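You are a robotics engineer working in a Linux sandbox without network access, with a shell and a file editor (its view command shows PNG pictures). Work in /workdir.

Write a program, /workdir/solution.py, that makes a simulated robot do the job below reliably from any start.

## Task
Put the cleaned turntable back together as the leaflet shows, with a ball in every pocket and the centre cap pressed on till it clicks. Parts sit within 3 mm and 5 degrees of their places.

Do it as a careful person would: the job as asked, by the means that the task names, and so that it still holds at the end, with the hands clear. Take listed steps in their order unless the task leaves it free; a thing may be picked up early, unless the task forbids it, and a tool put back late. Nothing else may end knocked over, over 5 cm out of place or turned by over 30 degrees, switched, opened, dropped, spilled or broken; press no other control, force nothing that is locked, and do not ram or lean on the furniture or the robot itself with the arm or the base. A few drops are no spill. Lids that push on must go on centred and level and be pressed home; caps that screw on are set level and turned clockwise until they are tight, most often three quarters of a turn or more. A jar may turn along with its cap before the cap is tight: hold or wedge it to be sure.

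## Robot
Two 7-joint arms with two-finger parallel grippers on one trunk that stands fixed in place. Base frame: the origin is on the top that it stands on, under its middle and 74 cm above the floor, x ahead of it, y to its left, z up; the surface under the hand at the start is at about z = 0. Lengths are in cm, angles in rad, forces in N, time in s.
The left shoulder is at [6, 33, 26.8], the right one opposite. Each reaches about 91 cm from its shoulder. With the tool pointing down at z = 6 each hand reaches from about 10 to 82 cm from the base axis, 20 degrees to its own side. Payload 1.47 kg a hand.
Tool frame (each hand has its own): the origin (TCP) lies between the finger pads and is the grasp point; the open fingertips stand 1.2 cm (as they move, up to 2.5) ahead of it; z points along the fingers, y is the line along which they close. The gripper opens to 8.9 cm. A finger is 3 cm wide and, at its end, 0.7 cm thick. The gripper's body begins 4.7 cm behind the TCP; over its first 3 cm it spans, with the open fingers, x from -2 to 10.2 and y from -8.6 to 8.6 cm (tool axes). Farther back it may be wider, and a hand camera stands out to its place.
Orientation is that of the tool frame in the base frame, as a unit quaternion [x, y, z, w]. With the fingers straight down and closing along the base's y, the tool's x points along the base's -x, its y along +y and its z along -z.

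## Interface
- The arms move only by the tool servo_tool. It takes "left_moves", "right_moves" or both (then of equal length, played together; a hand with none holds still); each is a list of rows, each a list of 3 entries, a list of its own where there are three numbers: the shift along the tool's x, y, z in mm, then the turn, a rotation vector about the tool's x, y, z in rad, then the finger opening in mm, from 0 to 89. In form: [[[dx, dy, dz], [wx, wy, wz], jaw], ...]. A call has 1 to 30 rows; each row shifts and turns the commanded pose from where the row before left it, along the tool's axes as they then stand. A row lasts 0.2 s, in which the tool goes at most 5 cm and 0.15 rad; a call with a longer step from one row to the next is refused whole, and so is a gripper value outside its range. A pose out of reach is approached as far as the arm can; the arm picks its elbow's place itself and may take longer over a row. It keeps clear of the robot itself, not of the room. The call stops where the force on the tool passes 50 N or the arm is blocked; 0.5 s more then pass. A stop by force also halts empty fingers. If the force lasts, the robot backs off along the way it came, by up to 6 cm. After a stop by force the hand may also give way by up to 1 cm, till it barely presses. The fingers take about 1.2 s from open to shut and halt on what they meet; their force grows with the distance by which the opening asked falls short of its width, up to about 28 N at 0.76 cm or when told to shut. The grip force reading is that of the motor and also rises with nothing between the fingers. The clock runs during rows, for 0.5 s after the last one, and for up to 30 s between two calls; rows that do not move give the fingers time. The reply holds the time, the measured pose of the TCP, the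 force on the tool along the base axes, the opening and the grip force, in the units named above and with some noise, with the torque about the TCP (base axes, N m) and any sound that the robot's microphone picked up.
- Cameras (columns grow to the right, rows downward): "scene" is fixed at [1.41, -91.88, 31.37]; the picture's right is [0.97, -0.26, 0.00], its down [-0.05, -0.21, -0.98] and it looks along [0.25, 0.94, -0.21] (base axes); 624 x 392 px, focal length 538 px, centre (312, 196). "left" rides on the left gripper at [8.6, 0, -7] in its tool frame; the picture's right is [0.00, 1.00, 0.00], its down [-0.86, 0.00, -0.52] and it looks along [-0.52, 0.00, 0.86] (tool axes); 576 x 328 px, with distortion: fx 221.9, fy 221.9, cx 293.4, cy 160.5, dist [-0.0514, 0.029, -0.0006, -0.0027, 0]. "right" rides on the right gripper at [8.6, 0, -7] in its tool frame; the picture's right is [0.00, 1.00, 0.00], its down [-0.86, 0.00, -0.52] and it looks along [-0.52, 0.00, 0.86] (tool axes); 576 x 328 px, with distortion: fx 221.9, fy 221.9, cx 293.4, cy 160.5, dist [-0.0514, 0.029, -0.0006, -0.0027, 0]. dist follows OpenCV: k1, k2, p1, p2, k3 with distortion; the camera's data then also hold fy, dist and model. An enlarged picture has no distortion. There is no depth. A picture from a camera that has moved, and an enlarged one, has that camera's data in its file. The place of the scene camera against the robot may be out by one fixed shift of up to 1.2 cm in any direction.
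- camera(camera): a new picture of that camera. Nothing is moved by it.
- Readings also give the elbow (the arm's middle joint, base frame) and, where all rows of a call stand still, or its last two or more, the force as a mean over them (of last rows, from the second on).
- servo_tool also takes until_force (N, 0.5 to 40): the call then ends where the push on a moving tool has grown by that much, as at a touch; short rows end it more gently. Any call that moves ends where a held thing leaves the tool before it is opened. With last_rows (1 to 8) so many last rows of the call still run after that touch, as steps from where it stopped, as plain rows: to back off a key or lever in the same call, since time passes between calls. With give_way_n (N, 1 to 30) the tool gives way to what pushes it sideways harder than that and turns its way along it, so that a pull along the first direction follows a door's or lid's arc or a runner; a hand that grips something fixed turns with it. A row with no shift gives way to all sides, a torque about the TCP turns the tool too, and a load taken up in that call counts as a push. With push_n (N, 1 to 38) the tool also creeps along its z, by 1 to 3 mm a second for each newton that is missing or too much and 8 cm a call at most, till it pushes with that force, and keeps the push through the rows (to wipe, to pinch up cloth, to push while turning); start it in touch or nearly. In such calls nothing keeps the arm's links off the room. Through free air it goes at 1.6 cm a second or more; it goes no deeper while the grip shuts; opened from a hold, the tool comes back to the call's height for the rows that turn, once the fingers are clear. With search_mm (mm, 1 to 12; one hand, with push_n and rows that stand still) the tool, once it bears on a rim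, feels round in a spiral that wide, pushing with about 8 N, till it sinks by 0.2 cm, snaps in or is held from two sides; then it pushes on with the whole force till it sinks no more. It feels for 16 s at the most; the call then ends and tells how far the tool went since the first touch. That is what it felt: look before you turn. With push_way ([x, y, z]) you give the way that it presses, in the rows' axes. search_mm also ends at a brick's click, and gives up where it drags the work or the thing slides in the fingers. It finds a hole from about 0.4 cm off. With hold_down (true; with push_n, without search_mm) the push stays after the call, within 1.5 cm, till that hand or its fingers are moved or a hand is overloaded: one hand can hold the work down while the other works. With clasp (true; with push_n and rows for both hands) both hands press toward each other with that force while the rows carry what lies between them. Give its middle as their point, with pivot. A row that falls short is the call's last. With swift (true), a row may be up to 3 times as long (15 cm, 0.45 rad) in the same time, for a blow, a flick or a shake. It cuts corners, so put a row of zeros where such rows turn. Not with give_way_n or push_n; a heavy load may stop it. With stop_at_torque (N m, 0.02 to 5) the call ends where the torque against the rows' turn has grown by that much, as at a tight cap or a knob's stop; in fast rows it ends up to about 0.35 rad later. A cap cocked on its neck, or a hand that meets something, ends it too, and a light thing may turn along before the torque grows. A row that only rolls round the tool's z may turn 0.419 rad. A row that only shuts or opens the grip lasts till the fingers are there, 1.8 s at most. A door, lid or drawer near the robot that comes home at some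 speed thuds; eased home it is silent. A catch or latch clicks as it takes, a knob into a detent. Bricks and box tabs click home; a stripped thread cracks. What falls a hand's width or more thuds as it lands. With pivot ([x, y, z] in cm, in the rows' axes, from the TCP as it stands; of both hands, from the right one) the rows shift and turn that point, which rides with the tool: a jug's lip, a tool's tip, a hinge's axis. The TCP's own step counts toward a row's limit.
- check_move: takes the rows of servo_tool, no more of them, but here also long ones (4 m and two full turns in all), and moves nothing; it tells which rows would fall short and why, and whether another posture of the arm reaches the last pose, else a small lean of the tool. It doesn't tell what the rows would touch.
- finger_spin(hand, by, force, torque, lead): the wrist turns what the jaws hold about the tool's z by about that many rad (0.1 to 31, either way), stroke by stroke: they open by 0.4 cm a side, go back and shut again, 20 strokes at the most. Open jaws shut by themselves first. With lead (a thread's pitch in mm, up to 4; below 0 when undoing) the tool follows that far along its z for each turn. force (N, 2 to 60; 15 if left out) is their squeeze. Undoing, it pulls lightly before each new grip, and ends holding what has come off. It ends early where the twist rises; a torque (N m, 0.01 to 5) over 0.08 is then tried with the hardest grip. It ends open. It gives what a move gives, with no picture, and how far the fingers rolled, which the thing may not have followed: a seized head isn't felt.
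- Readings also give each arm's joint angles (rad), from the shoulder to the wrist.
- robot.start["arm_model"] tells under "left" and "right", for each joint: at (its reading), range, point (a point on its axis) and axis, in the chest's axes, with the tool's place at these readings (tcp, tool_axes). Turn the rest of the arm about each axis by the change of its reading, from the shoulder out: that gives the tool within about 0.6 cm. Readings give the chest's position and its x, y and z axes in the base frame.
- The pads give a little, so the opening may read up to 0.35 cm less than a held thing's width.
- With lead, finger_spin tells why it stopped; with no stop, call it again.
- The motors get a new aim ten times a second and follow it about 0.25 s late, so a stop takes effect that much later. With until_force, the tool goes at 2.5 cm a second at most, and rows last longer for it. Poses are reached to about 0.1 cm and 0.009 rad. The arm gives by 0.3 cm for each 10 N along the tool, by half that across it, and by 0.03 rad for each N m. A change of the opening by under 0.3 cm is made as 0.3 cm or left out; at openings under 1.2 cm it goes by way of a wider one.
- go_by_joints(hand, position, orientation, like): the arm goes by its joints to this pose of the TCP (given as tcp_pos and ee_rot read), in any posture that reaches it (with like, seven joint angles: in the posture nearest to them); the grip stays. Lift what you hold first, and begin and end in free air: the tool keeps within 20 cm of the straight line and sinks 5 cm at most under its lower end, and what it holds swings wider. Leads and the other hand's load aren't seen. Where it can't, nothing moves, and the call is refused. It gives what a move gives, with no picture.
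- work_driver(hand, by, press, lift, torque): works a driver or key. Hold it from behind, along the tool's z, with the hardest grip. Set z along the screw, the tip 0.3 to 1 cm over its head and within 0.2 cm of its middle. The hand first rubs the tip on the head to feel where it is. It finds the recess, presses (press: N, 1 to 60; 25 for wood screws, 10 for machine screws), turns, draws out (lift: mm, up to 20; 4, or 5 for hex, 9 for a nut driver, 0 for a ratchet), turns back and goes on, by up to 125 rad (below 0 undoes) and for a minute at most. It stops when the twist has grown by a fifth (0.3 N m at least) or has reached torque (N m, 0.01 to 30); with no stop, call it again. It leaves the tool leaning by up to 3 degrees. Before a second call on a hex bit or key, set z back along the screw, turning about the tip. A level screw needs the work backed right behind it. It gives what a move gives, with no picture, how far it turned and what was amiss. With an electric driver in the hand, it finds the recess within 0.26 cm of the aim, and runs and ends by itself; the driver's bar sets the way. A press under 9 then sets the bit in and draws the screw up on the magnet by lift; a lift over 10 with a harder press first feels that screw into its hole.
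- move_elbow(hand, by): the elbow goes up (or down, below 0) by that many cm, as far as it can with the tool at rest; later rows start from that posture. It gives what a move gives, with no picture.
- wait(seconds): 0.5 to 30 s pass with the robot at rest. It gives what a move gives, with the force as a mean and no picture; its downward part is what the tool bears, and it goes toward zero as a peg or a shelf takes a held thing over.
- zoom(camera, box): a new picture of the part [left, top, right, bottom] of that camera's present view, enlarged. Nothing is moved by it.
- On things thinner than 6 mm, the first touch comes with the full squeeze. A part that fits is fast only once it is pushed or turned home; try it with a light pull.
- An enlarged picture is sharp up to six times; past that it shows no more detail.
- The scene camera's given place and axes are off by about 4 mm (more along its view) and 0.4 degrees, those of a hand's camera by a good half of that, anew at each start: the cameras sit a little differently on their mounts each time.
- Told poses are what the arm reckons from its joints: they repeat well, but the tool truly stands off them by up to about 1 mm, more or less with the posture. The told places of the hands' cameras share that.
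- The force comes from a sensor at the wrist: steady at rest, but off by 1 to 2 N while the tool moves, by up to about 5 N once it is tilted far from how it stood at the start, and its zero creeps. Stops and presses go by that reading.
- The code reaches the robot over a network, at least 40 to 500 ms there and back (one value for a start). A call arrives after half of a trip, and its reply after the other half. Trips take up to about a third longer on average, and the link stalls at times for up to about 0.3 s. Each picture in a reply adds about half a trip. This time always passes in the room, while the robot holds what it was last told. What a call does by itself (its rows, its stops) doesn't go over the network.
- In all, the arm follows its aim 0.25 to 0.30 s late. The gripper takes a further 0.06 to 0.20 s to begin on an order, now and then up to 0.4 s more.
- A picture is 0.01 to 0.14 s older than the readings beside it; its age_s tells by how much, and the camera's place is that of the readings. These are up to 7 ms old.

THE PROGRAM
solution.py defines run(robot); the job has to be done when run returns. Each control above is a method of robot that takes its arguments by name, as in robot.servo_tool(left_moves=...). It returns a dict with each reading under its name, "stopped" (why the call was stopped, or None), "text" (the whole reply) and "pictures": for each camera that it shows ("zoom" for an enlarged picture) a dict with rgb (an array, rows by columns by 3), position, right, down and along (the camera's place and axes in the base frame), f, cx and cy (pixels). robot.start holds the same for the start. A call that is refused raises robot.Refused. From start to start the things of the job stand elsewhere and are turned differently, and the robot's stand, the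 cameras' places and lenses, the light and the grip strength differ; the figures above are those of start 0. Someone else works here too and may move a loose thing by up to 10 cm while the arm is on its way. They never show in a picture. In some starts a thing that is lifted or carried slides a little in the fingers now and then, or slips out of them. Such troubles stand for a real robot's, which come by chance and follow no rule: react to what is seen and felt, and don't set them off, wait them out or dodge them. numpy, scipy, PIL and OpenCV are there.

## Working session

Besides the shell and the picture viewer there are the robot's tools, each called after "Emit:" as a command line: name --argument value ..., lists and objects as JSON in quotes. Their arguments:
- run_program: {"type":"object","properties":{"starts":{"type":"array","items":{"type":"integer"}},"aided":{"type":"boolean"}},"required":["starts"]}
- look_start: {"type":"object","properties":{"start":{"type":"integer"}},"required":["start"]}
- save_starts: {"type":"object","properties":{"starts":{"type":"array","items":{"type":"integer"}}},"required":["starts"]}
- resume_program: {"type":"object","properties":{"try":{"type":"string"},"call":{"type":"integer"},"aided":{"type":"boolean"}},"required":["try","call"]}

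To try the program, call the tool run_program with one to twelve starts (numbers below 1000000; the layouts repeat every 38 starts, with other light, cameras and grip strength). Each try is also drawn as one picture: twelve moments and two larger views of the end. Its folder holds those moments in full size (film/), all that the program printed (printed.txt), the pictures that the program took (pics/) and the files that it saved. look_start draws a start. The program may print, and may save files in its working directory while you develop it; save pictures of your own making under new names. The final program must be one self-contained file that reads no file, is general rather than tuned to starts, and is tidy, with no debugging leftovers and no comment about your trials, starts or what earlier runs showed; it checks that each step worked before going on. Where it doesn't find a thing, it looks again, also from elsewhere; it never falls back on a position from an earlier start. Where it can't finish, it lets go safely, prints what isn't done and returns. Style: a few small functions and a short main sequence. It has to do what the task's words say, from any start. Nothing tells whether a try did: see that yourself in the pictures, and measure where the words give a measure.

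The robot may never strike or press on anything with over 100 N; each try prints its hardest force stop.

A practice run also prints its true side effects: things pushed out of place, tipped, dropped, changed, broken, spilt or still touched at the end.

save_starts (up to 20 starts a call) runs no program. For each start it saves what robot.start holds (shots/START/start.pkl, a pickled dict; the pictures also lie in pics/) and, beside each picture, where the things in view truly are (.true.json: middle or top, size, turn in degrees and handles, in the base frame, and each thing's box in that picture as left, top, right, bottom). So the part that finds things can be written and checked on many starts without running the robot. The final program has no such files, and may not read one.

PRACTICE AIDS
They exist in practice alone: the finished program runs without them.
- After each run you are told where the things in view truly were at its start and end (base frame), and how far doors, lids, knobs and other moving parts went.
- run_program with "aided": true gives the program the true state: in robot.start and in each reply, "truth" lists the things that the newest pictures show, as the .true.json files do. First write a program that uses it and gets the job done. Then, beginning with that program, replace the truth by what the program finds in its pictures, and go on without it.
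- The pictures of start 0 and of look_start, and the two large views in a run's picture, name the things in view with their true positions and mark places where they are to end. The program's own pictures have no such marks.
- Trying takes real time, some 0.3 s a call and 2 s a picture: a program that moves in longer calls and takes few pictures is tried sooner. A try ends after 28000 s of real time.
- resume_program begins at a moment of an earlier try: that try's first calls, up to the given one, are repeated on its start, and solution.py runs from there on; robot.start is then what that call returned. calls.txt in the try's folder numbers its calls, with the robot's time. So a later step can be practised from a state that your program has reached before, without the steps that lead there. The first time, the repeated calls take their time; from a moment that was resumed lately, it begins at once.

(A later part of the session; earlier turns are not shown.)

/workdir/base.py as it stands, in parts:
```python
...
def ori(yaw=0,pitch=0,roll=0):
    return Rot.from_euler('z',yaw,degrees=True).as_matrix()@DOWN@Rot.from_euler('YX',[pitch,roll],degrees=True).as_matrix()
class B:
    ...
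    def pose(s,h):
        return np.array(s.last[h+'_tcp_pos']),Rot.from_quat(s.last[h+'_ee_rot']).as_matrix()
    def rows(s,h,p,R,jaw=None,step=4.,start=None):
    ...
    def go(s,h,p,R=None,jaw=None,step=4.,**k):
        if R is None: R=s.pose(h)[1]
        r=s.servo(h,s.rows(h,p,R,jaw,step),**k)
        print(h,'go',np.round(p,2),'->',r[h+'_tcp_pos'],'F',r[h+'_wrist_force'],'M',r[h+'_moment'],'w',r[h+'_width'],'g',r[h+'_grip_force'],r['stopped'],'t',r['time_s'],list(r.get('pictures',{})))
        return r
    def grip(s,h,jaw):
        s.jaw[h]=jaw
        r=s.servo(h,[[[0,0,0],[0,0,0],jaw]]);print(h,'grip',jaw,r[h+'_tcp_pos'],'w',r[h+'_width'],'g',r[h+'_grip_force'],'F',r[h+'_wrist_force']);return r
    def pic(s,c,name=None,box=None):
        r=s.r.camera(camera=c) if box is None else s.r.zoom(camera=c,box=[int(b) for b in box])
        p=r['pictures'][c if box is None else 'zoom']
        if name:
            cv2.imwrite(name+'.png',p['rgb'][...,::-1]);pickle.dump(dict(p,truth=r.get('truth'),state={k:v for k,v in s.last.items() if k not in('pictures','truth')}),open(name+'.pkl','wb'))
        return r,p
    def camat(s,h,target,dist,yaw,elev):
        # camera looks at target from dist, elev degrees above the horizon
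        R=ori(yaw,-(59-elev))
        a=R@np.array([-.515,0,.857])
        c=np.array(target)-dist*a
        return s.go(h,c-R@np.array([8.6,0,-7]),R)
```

View /workdir/a.png

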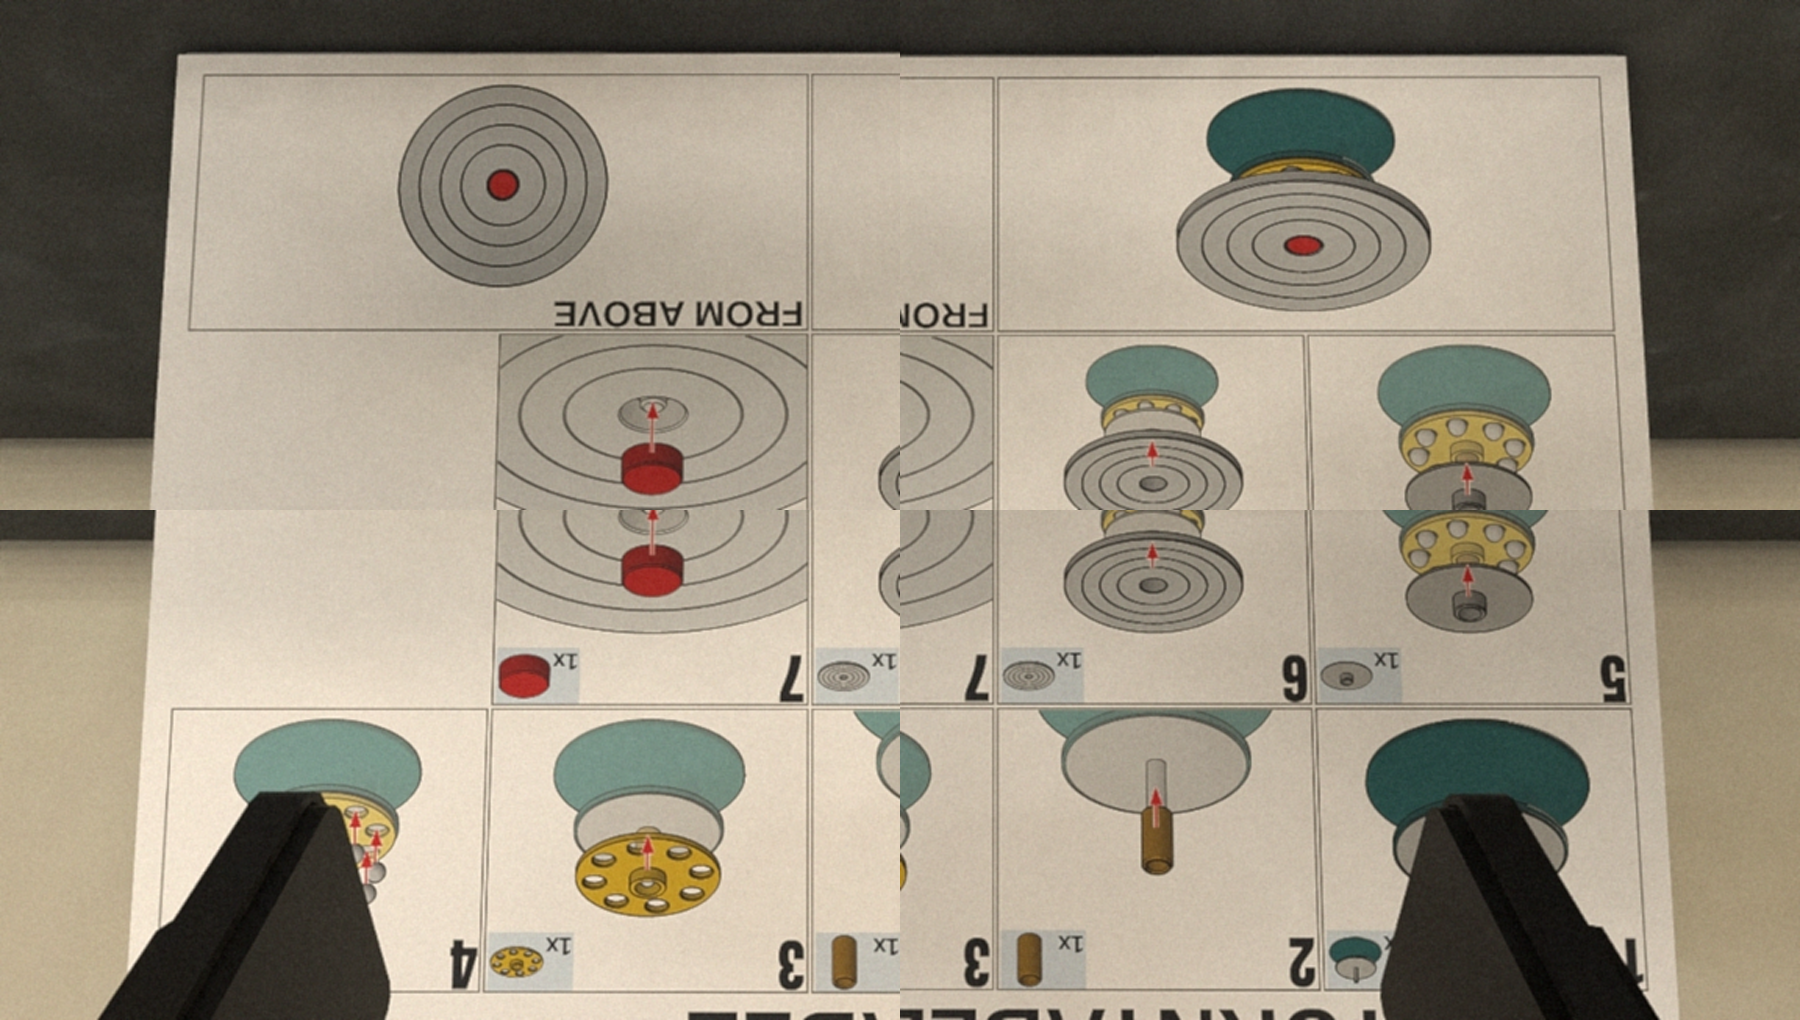

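View /workdir/b.png

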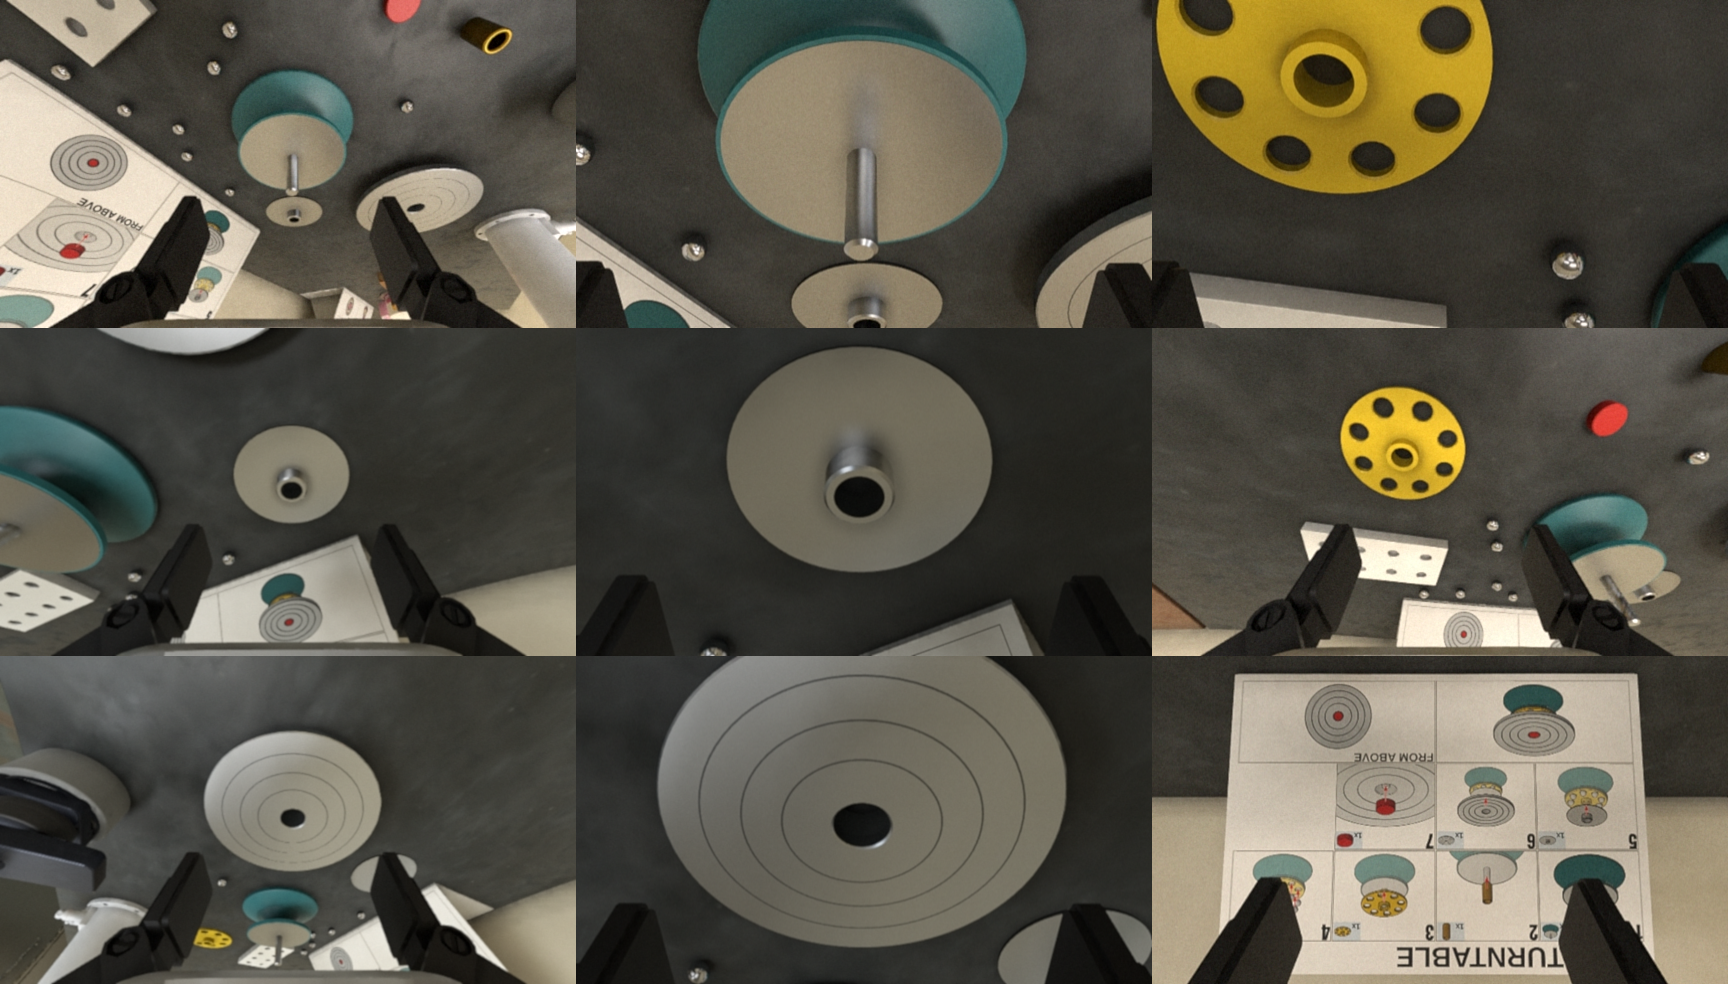

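```bash
cd /workdir; cat > e2.py <<'E'
def run(robot):
    b=B(robot)
    b.go('left',[35,25,30],ori(-60))
    b.go('right',[35,-35,35],ori())
    b.go('left',[35,28,25],ori(-120,-45))
    b.go('left',[32,26,6.5],ori(-120,-45))
    r,p=b.pic('left','plat'); print({k:(v if k!='rgb' else v.shape) for k,v in p.items()})
    b.pic('left','platz',[190,70,396,170])
    b.pic('left','platz2',[240,90,346,150])
    b.go('left',[35,28,25],ori(-120,-45))
    b.go('left',[35,10,30],ori(0))
    b.go('right',[35,-20,35],ori(90))
    b.camat('right',[35,10,36],32,90,0)
    print(b.last['text'])
    for j in (89,30,0):
        b.grip('left',j)
        b.pic('right',f'gy{j}');b.pic('right',f'gyz{j}',[170,80,420,230]); b.pic('left',f'self{j}')
    b.go('left',[35,10,30],ori(-90))
    for j in (0,30,89):
        b.grip('left',j)
        b.pic('right',f'gx{j}');b.pic('right',f'gxz{j}',[170,80,420,230])
E
cat base.py e2.py > solution.py
```

```text
(no output)
```

Emit:
run_program --starts '[0]' --aided true

```text
start 0: the program ran to its end; ended at 43 s after 33 calls; force stops 0; side effects: none; picture: runs/005_start0/film.png
truly, at the start (base frame, cm): brass bush middle [13.5, -14.4, 1.9], turned -151.0 degrees; ball cage middle [25.7, -36.4, 0.7], turned 119.0 degrees; steel ball middle [36.5, -23.6, 0.8], turned -98.0 degrees; steel ball middle [50.3, -30.9, 0.8], turned -175.0 degrees; steel ball middle [45.9, -20.1, 0.8], turned 18.0 degrees; steel ball middle [49.2, -6.8, 0.8], turned 15.0 degrees; steel ball middle [49.1, -25.2, 0.8], turned 95.0 degrees; steel ball middle [32.8, -25.4, 0.8], turned -85.0 degrees; steel ball middle [48.7, -16.3, 0.8], turned -133.0 degrees; steel ball middle [20.5, -9.4, 0.8], turned 110.0 degrees; top race middle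 [43.7, 5.3, 0.9], turned -107.0 degrees; turntable platter middle [22.9, 10.5, 1.5], turned 14.0 degrees; centre cap middle [19.0, -19.9, 0.6], turned 165.0 degrees; ball holder middle [42.1, -38.5, 0.7], turned -90.0 degrees; leaflet middle [63.5, -13.0, 13.3], turned -90.0 degrees; turntable foot middle [33.6, -13.0, 5.3], turned -90.0 degrees
truly, at the end (base frame, cm): brass bush middle [13.5, -14.4, 1.9], turned -151.0 degrees; ball cage middle [25.7, -36.4, 0.7], turned 119.0 degrees; steel ball middle [36.5, -23.6, 0.8], turned -98.0 degrees; steel ball middle [50.3, -30.9, 0.8], turned -175.0 degrees; steel ball middle [45.9, -20.1, 0.8], turned 18.0 degrees; steel ball middle [49.2, -6.8, 0.8], turned 15.0 degrees; steel ball middle [49.1, -25.2, 0.8], turned 95.0 degrees; steel ball middle [32.8, -25.4, 0.8], turned -85.0 degrees; steel ball middle [48.7, -16.3, 0.8], turned -133.0 degrees; steel ball middle [20.5, -9.4, 0.8], turned 110.0 degrees; top race middle [43.7, 5.3, 0.9], turned -107.0 degrees; turntable platter middle [22.9, 10.5, 1.5], turned 14.0 degrees; centre cap middle [19.0, -19.9, 0.6], turned 165.0 degrees; turntable foot middle [33.6, -13.0, 5.3], turned -90.0 degrees; leaflet middle [63.5, -13.0, 13.3], turned -90.0 degrees
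-0.03, -0.01, 0.0] w 8.88 g 0.0 None t 3.3 []
right go [ 35 -35  35] -> [35.0, -34.95, 35.02] F [0.2, 0.3, 0.2] M [-0.04, 0.02, -0.01] w 8.88 g 0.0 None t 4.7 []
left go [35 28 25] -> [34.92, 26.04, 28.28] F [0.4, 0.5, -0.1] M [-0.07, 0.06, -0.01] w 8.88 g 0.0 None t 6.6 []
left go [32.  26.   6.5] -> [34.81, 25.96, 28.28] F [0.5, 1.0, -0.1] M [-0.14, 0.08, -0.02] w 8.88 g 0.0 None t 8.5 []
{'position': array([33.89, 36.12, 32.58]), 'right': array([ 0.9863,  0.1249, -0.1077]), 'down': array([ 0.1635, -0.6561,  0.7367]), 'along': array([ 0.0214, -0.7442, -0.6675]), 'f': 221.9, 'cx': 293.4, 'cy': 160.5, 'fy': 221.9, 'dist': array([-0.0514,  0.029 , -0.0006, -0.0027,  0.    ]), 'model': 'radial', 'age_s': 0.035, 'rgb': (328, 576, 3)}
left go [35 28 25] -> [34.81, 25.96, 28.28] F [0.6, 0.8, -0.2] M [-0.12, 0.09, -0.02] w 8.88 g 0.0 None t 11.4 []
left go [35 10 30] -> [35.05, 9.99, 29.93] F [0.0, -0.2, 0.2] M [0.02, -0.01, 0.0] w 8.88 g 0.0 None t 14.6 []
right go [ 35 -20  35] -> [35.03, -20.01, 34.99] F [0.5, 0.0, 0.0] M [0.01, 0.07, 0.0] w 8.88 g 0.0 None t 17.9 []
right go [ 35.   -11.57  39.76] -> [35.07, -11.57, 39.86] F [-0.2, -0.5, 0.8] M [-0.05, -0.04, -0.03] w 8.88 g 0.1 None t 20.4 []
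time_s: 20.4
left_tcp_pos: [35.01, 10.01, 29.92]
left_ee_rot: [-0.001, 1.0, -0.001, 0.001]
left_wrist_force: [-0.2, 0.1, 0.0]
left_moment: [-0.01, -0.03, 0.0]
left_width: 8.88
left_grip_force: 0.2
left_joint angles: [2.457, -1.342, -0.901, 2.091, -0.995, 1.993, -1.525]
left_elbow: [30.09, 47.41, 36.59]
right_tcp_pos: [35.07, -11.57, 39.86]
right_ee_rot: [0.615, -0.614, -0.35, -0.349]
right_wrist_force: [-0.2, -0.5, 0.8]
right_moment: [-0.05, -0.04, -0.03]
right_width: 8.88
right_grip_force: 0.1
right_joint angles: [-0.133, -0.651, 0.115, 2.426, 1.103, 1.513, 1.365]
right_elbow: [-7.41, -30.6, 53.31]
right joints allow a turn about the tool's z of: [1.745, -6.109]
chest position: [-0.01, -0.01, 26.78]
chest axes: [[1.0, 0.0, 0.0], [0.0, 1.0, 0.0], [0.0, 0.0, 1.0]]
left grip 89 [35.02, 10.01, 29.92] w 8.88 g 0.1 F [-0.1, 0.1, 0.2]
left grip 30 [35.03, 10.02, 30.01] w 3.0 g 0.0 F [-0.1, -0.1, -0.3]
left grip 0 [35.03, 10.02, 30.01] w 0.0 g 21.4 F [-0.1, 0.0, -0.3]
left go [35 10 30] -> [35.03, 10.02, 29.98] F [-0.2, 0.1, -0.1] M [0.0, -0.02, 0.0] w 0.0 g 21.1 None t 34.2 []
left grip 0 [35.03, 10.01, 29.96] w 0.0 g 20.9 F [-0.1, 0.1, -0.2]
left grip 30 [35.02, 9.99, 29.93] w 3.0 g 0.0 F [-0.1, 0.1, -0.2]
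left grip 89 [35.02, 9.99, 29.93] w 8.83 g 0.0 F [-0.2, -0.1, -0.3]
```

```bash
cd /workdir; cat > mont.py <<'E'
import cv2,numpy as np,sys,os
# mont.py dir cols scale names...
d,cols,sc=sys.argv[1],int(sys.argv[2]),float(sys.argv[3]);names=sys.argv[4:]
T=[]
for n in names:
    f=os.path.join(d,n if n.endswith(('.png','.jpg')) else n+'.png'); im=cv2.imread(f)
    W,H=int(576*sc),int(328*sc)
    t=np.zeros((H,W,3),np.uint8)
    if im is not None:
        k=min(W/im.shape[1],H/im.shape[0]); im=cv2.resize(im,None,fx=k,fy=k,interpolation=cv2.INTER_AREA if k<1 else cv2.INTER_CUBIC)[:H,:W]
        if os.environ.get('G'): im=(255*(im/255.)**float(os.environ['G'])).astype(np.uint8)
        t[:im.shape[0],:im.shape[1]]=im
    cv2.putText(t,os.path.basename(n),(4,14),0,.5,(0,255,0),1);T.append(t)
while len(T)%cols: T.append(T[0]*0)
cv2.imwrite(os.environ.get('O','/workdir/a.png'),np.vstack([np.hstack(T[i:i+cols]) for i in range(0,len(T),cols)]))
E
G=0.6 python3 mont.py runs/005_start0 3 1 gy89 gx89 gx30 gyz89 gyz30 gyz0 gxz89 gxz30 gxz0 self89 self30 self0; head -5 runs/005_start0/printed.txt
```

```text
left go [35 25 30] -> [35.06, 25.01, 30.09] F [0.0, 0.2, 0.3] M [-0.03, -0.01, 0.0] w 8.88 g 0.0 None t 3.3 []
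right go [ 35 -35  35] -> [35.0, -34.95, 35.02] F [0.2, 0.3, 0.2] M [-0.04, 0.02, -0.01] w 8.88 g 0.0 None t 4.7 []
left go [35 28 25] -> [34.92, 26.04, 28.28] F [0.4, 0.5, -0.1] M [-0.07, 0.06, -0.01] w 8.88 g 0.0 None t 6.6 []
left go [32.  26.   6.5] -> [34.81, 25.96, 28.28] F [0.5, 1.0, -0.1] M [-0.14, 0.08, -0.02] w 8.88 g 0.0 None t 8.5 []
{'position': array([33.89, 36.12, 32.58]), 'right': array([ 0.9863,  0.1249, -0.1077]), 'down': array([ 0.1635, -0.6561,  0.7367]), 'along': array([ 0.0214, -0.7442, -0.6675]), 'f': 221.9, 'cx': 293.4, 'cy': 160.5, 'fy': 221.9, 'dist': array([-0.0514,  0.029 , -0.0006, -0.0027,  0.    ]), 'model': 'radial', 'age_s': 0.035, 'rgb': (328, 576, 3)}
```

View /workdir/a.png

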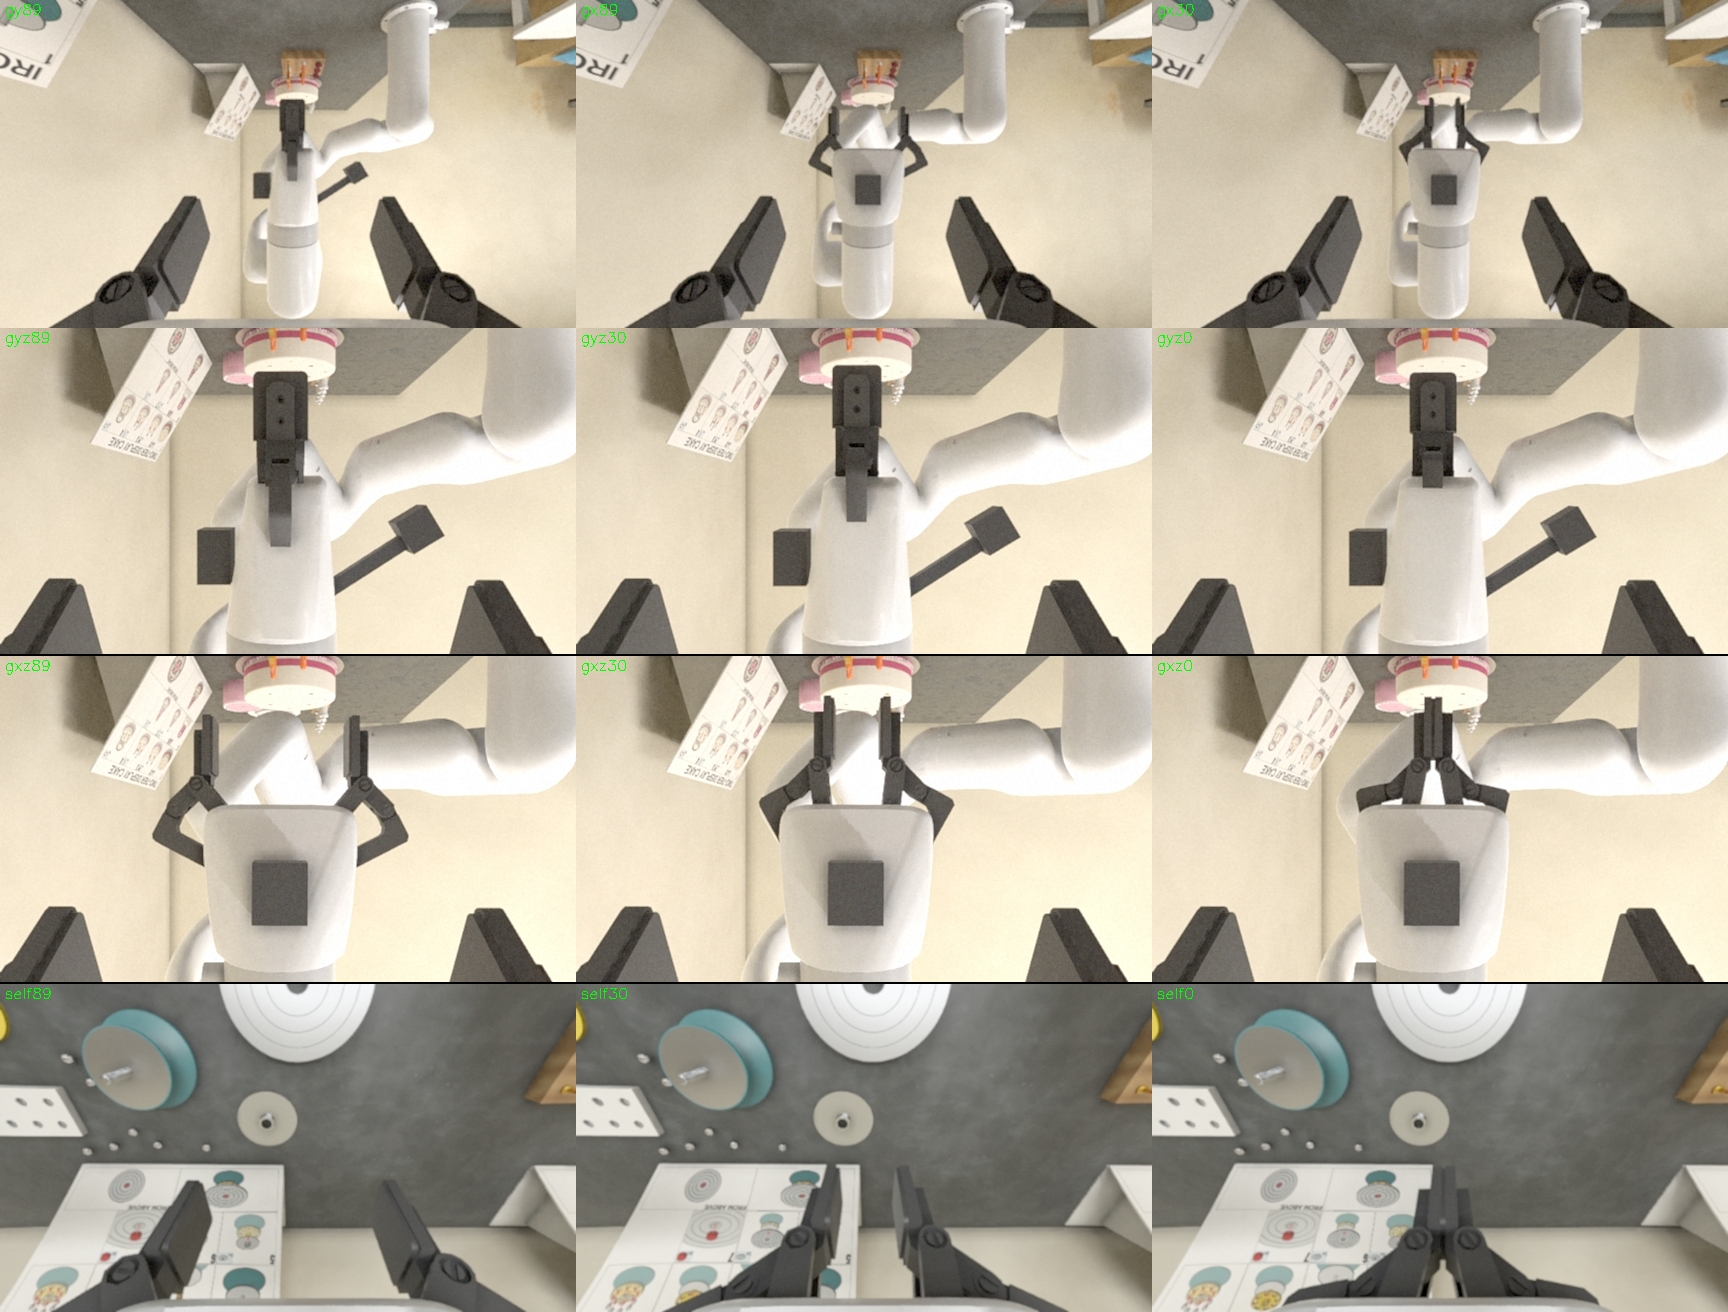

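```bash
cd /workdir; cat > e3.py <<'E'
def run(robot):
    b=B(robot)
    b.go('right',[35,-35,35],ori())
    b.go('left',[35,20,30],ori())
    q=lambda R:[float(v) for v in Rot.from_matrix(R).as_quat()]
    def chk(h,p,R):
        r=robot.check_move(**{h+'_moves':b.rows(h,p,R,step=1000)[:0]+[[list(map(float,b.pose(h)[1].T@(np.array(p)-b.pose(h)[0])*10)),list(map(float,Rot.from_matrix(b.pose(h)[1].T@R).as_rotvec())),89]]})
        print('CHECK',p,{k:v for k,v in r.items() if k!='truth'})
    chk('left',[32,26,6.5],ori(-120,-45))
    chk('left',[32,26,25],ori(-120,-45))
    chk('left',[32,26,25],ori(-60,0))
    chk('left',[100,26,25],ori(0,0))
    chk('left',[10,0,6],ori(-60,0))
    chk('left',[20,20,3],ori(-60,0))
    chk('left',[35,-30,33],ori(0,0))
    chk('left',[35,20,-3],ori(0,0))
    for h,p,R in [('left',[40,26,25],ori(-138,-45))]:
        try:
            b.last=robot.go_by_joints(hand=h,position=p,orientation=q(R)); print(b.last['text'])
        except robot.Refused as e: print('refused',e); return
    b.go('left',[38,24,6.5],ori(-138,-45))
    r,p=b.pic('left','plat'); print({k:(v if k!='rgb' else v.shape) for k,v in p.items()})
    b.pic('left','platz',[190,70,396,170])
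    b.pic('left','platz2',[240,90,346,150])
    b.pic('scene','sz',[245,205,350,260])
    b.pic('scene','sz2',[320,205,440,300])
E
cat base.py e3.py > solution.py
```

```text
(no output)
```

Emit:
run_program --starts '[0]' --aided true

```text
start 0: the program ran to its end; ended at 17 s after 17 calls; force stops 0; side effects: none; picture: runs/006_start0/film.png
truly, at the start (base frame, cm): brass bush middle [13.5, -14.4, 1.9], turned -151.0 degrees; ball cage middle [25.7, -36.4, 0.7], turned 119.0 degrees; steel ball middle [36.5, -23.6, 0.8], turned -98.0 degrees; steel ball middle [50.3, -30.9, 0.8], turned -175.0 degrees; steel ball middle [45.9, -20.1, 0.8], turned 18.0 degrees; steel ball middle [49.2, -6.8, 0.8], turned 15.0 degrees; steel ball middle [49.1, -25.2, 0.8], turned 95.0 degrees; steel ball middle [32.8, -25.4, 0.8], turned -85.0 degrees; steel ball middle [48.7, -16.3, 0.8], turned -133.0 degrees; steel ball middle [20.5, -9.4, 0.8], turned 110.0 degrees; top race middle [43.7, 5.3, 0.9], turned -107.0 degrees; turntable platter middle [22.9, 10.5, 1.5], turned 14.0 degrees; centre cap middle [19.0, -19.9, 0.6], turned 165.0 degrees; ball holder middle [42.1, -38.5, 0.7], turned -90.0 degrees; leaflet middle [63.5, -13.0, 13.3], turned -90.0 degrees; turntable foot middle [33.6, -13.0, 5.3], turned -90.0 degrees
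truly, at the end (base frame, cm): brass bush middle [13.5, -14.4, 1.9], turned -151.0 degrees; ball cage middle [25.7, -36.4, 0.7], turned 119.0 degrees; steel ball middle [36.5, -23.6, 0.8], turned -98.0 degrees; steel ball middle [50.3, -30.9, 0.8], turned -175.0 degrees; steel ball middle [45.9, -20.1, 0.8], turned 18.0 degrees; steel ball middle [49.2, -6.8, 0.8], turned 15.0 degrees; steel ball middle [49.1, -25.2, 0.8], turned 95.0 degrees; steel ball middle [32.8, -25.4, 0.8], turned -85.0 degrees; steel ball middle [48.7, -16.3, 0.8], turned -133.0 degrees; steel ball middle [20.5, -9.4, 0.8], turned 110.0 degrees; top race middle [43.7, 5.3, 0.9], turned -107.0 degrees; turntable platter middle [22.9, 10.5, 1.5], turned 14.0 degrees; centre cap middle [19.0, -19.9, 0.6], turned 165.0 degrees; heart topper middle [36.8, 53.3, 5.4], turned -90.0 degrees; cake candle middle [31.6, 53.3, 5.0], turned -90.0 degrees; sugar rose middle [26.4, 53.3, 2.7], turned -90.0 degrees
clear posture reaches the last pose from here)', 'pictures': {}}
CHECK [10, 0, 6] {'stopped': None, 'text': "left hand would fall short: row 1 (row 1: the arm would meet the robot's body; short by 0.4 cm and 0.017 rad; no clear posture reaches the last pose from here; it does with the tool turned by [-0.122, 0.227, 0.0] rad about the base axes)", 'left hand would fall short': "row 1 (row 1: the arm would meet the robot's body; short by 0.4 cm and 0.017 rad; no clear posture reaches the last pose from here; it does with the tool turned by [-0.122, 0.227, 0.0] rad about the base axes)", 'pictures': {}}
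CHECK [20, 20, 3] {'stopped': None, 'text': 'every row is in reach', 'every row is in reach': '', 'pictures': {}}
CHECK [35, -30, 33] {'stopped': None, 'text': 'left hand would fall short: row 1 (row 1: the arm is stretched; short by 5.4 cm and 0.0 rad; no clear posture reaches the last pose from here; it does with the tool turned by [-0.524, 0.0, 0.0] rad about the base axes)', 'left hand would fall short': 'row 1 (row 1: the arm is stretched; short by 5.4 cm and 0.0 rad; no clear posture reaches the last pose from here; it does with the tool turned by [-0.524, 0.0, 0.0] rad about the base axes)', 'pictures': {}}
CHECK [35, 20, -3] {'stopped': None, 'text': 'every row is in reach', 'every row is in reach': '', 'pictures': {}}
time_s: 11.6
left_tcp_pos: [40.0, 25.99, 24.99]
left_ee_rot: [0.862, 0.332, -0.358, 0.138]
left_wrist_force: [0.6, 1.2, 1.0]
left_moment: [-0.04, -0.01, 0.05]
left_width: 8.88
left_grip_force: 0.0
left_joint angles: [0.002, 0.066, -0.119, 1.979, 0.438, 1.766, 0.552]
left_elbow: [13.11, 33.59, 55.7]
right_tcp_pos: [34.98, -35.0, 35.02]
right_ee_rot: [-0.001, 1.0, 0.0, 0.001]
right_wrist_force: [0.1, 0.1, 0.2]
right_moment: [-0.01, 0.02, 0.0]
right_width: 8.88
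right_grip_force: 0.0
right_joint angles: [-0.838, -0.761, 0.489, 2.234, 0.33, 1.604, 2.679]
right_elbow: [-3.4, -18.79, 51.2]
chest position: [-0.01, -0.01, 26.78]
chest axes: [[1.0, 0.0, 0.0], [0.0, 1.0, 0.0], [0.0, 0.0, 1.0]]
left go [38.  24.   6.5] -> [38.01, 24.05, 6.5] F [1.0, 1.0, 1.2] M [-0.01, 0.01, 0.01] w 8.88 g 0.1 None t 13.7 []
{'position': array([46.11, 31.36,  5.52]), 'right': array([ 0.6689, -0.7434, -0.0017]), 'down': array([-0.1799, -0.1641,  0.9699]), 'along': array([-0.7212, -0.6485, -0.2435]), 'f': 221.9, 'cx': 293.4, 'cy': 160.5, 'fy': 221.9, 'dist': array([-0.0514,  0.029 , -0.0006, -0.0027,  0.    ]), 'model': 'radial', 'age_s': 0.035, 'rgb': (328, 576, 3)}
```

```bash
cd /workdir; G=0.5 python3 mont.py runs/006_start0 2 1.5 plat platz platz2 sz sz2; grep CHECK runs/006_start0/printed.txt | cut -c1-330 | head -4
```

```text
CHECK [32, 26, 6.5] {'stopped': None, 'text': 'left hand would fall short: row 1 (row 1: joint 2, 7 at its end (1 is at the shoulder); short by 11.6 cm and 1.03 rad; another posture of the arm reaches the last pose)', 'left hand would fall short': 'row 1 (row 1: joint 2, 7 at its end (1 is at the shoulder); short by 11.6 cm and 
CHECK [32, 26, 25] {'stopped': None, 'text': 'left hand would fall short: row 1 (row 1: joint 2, 7 at its end (1 is at the shoulder); short by 3.4 cm and 0.855 rad; another posture of the arm reaches the last pose)', 'left hand would fall short': 'row 1 (row 1: joint 2, 7 at its end (1 is at the shoulder); short by 3.4 cm and 0.
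CHECK [32, 26, 25] {'stopped': None, 'text': 'every row is in reach', 'every row is in reach': '', 'pictures': {}}
CHECK [100, 26, 25] {'stopped': None, 'text': 'left hand would fall short: row 1 (row 1: the arm is stretched; short by 27.4 cm and 0.0 rad; no clear posture reaches the last pose from here)', 'left hand would fall short': 'row 1 (row 1: the arm is stretched; short by 27.4 cm and 0.0 rad; no clear posture reaches the last pose f
```

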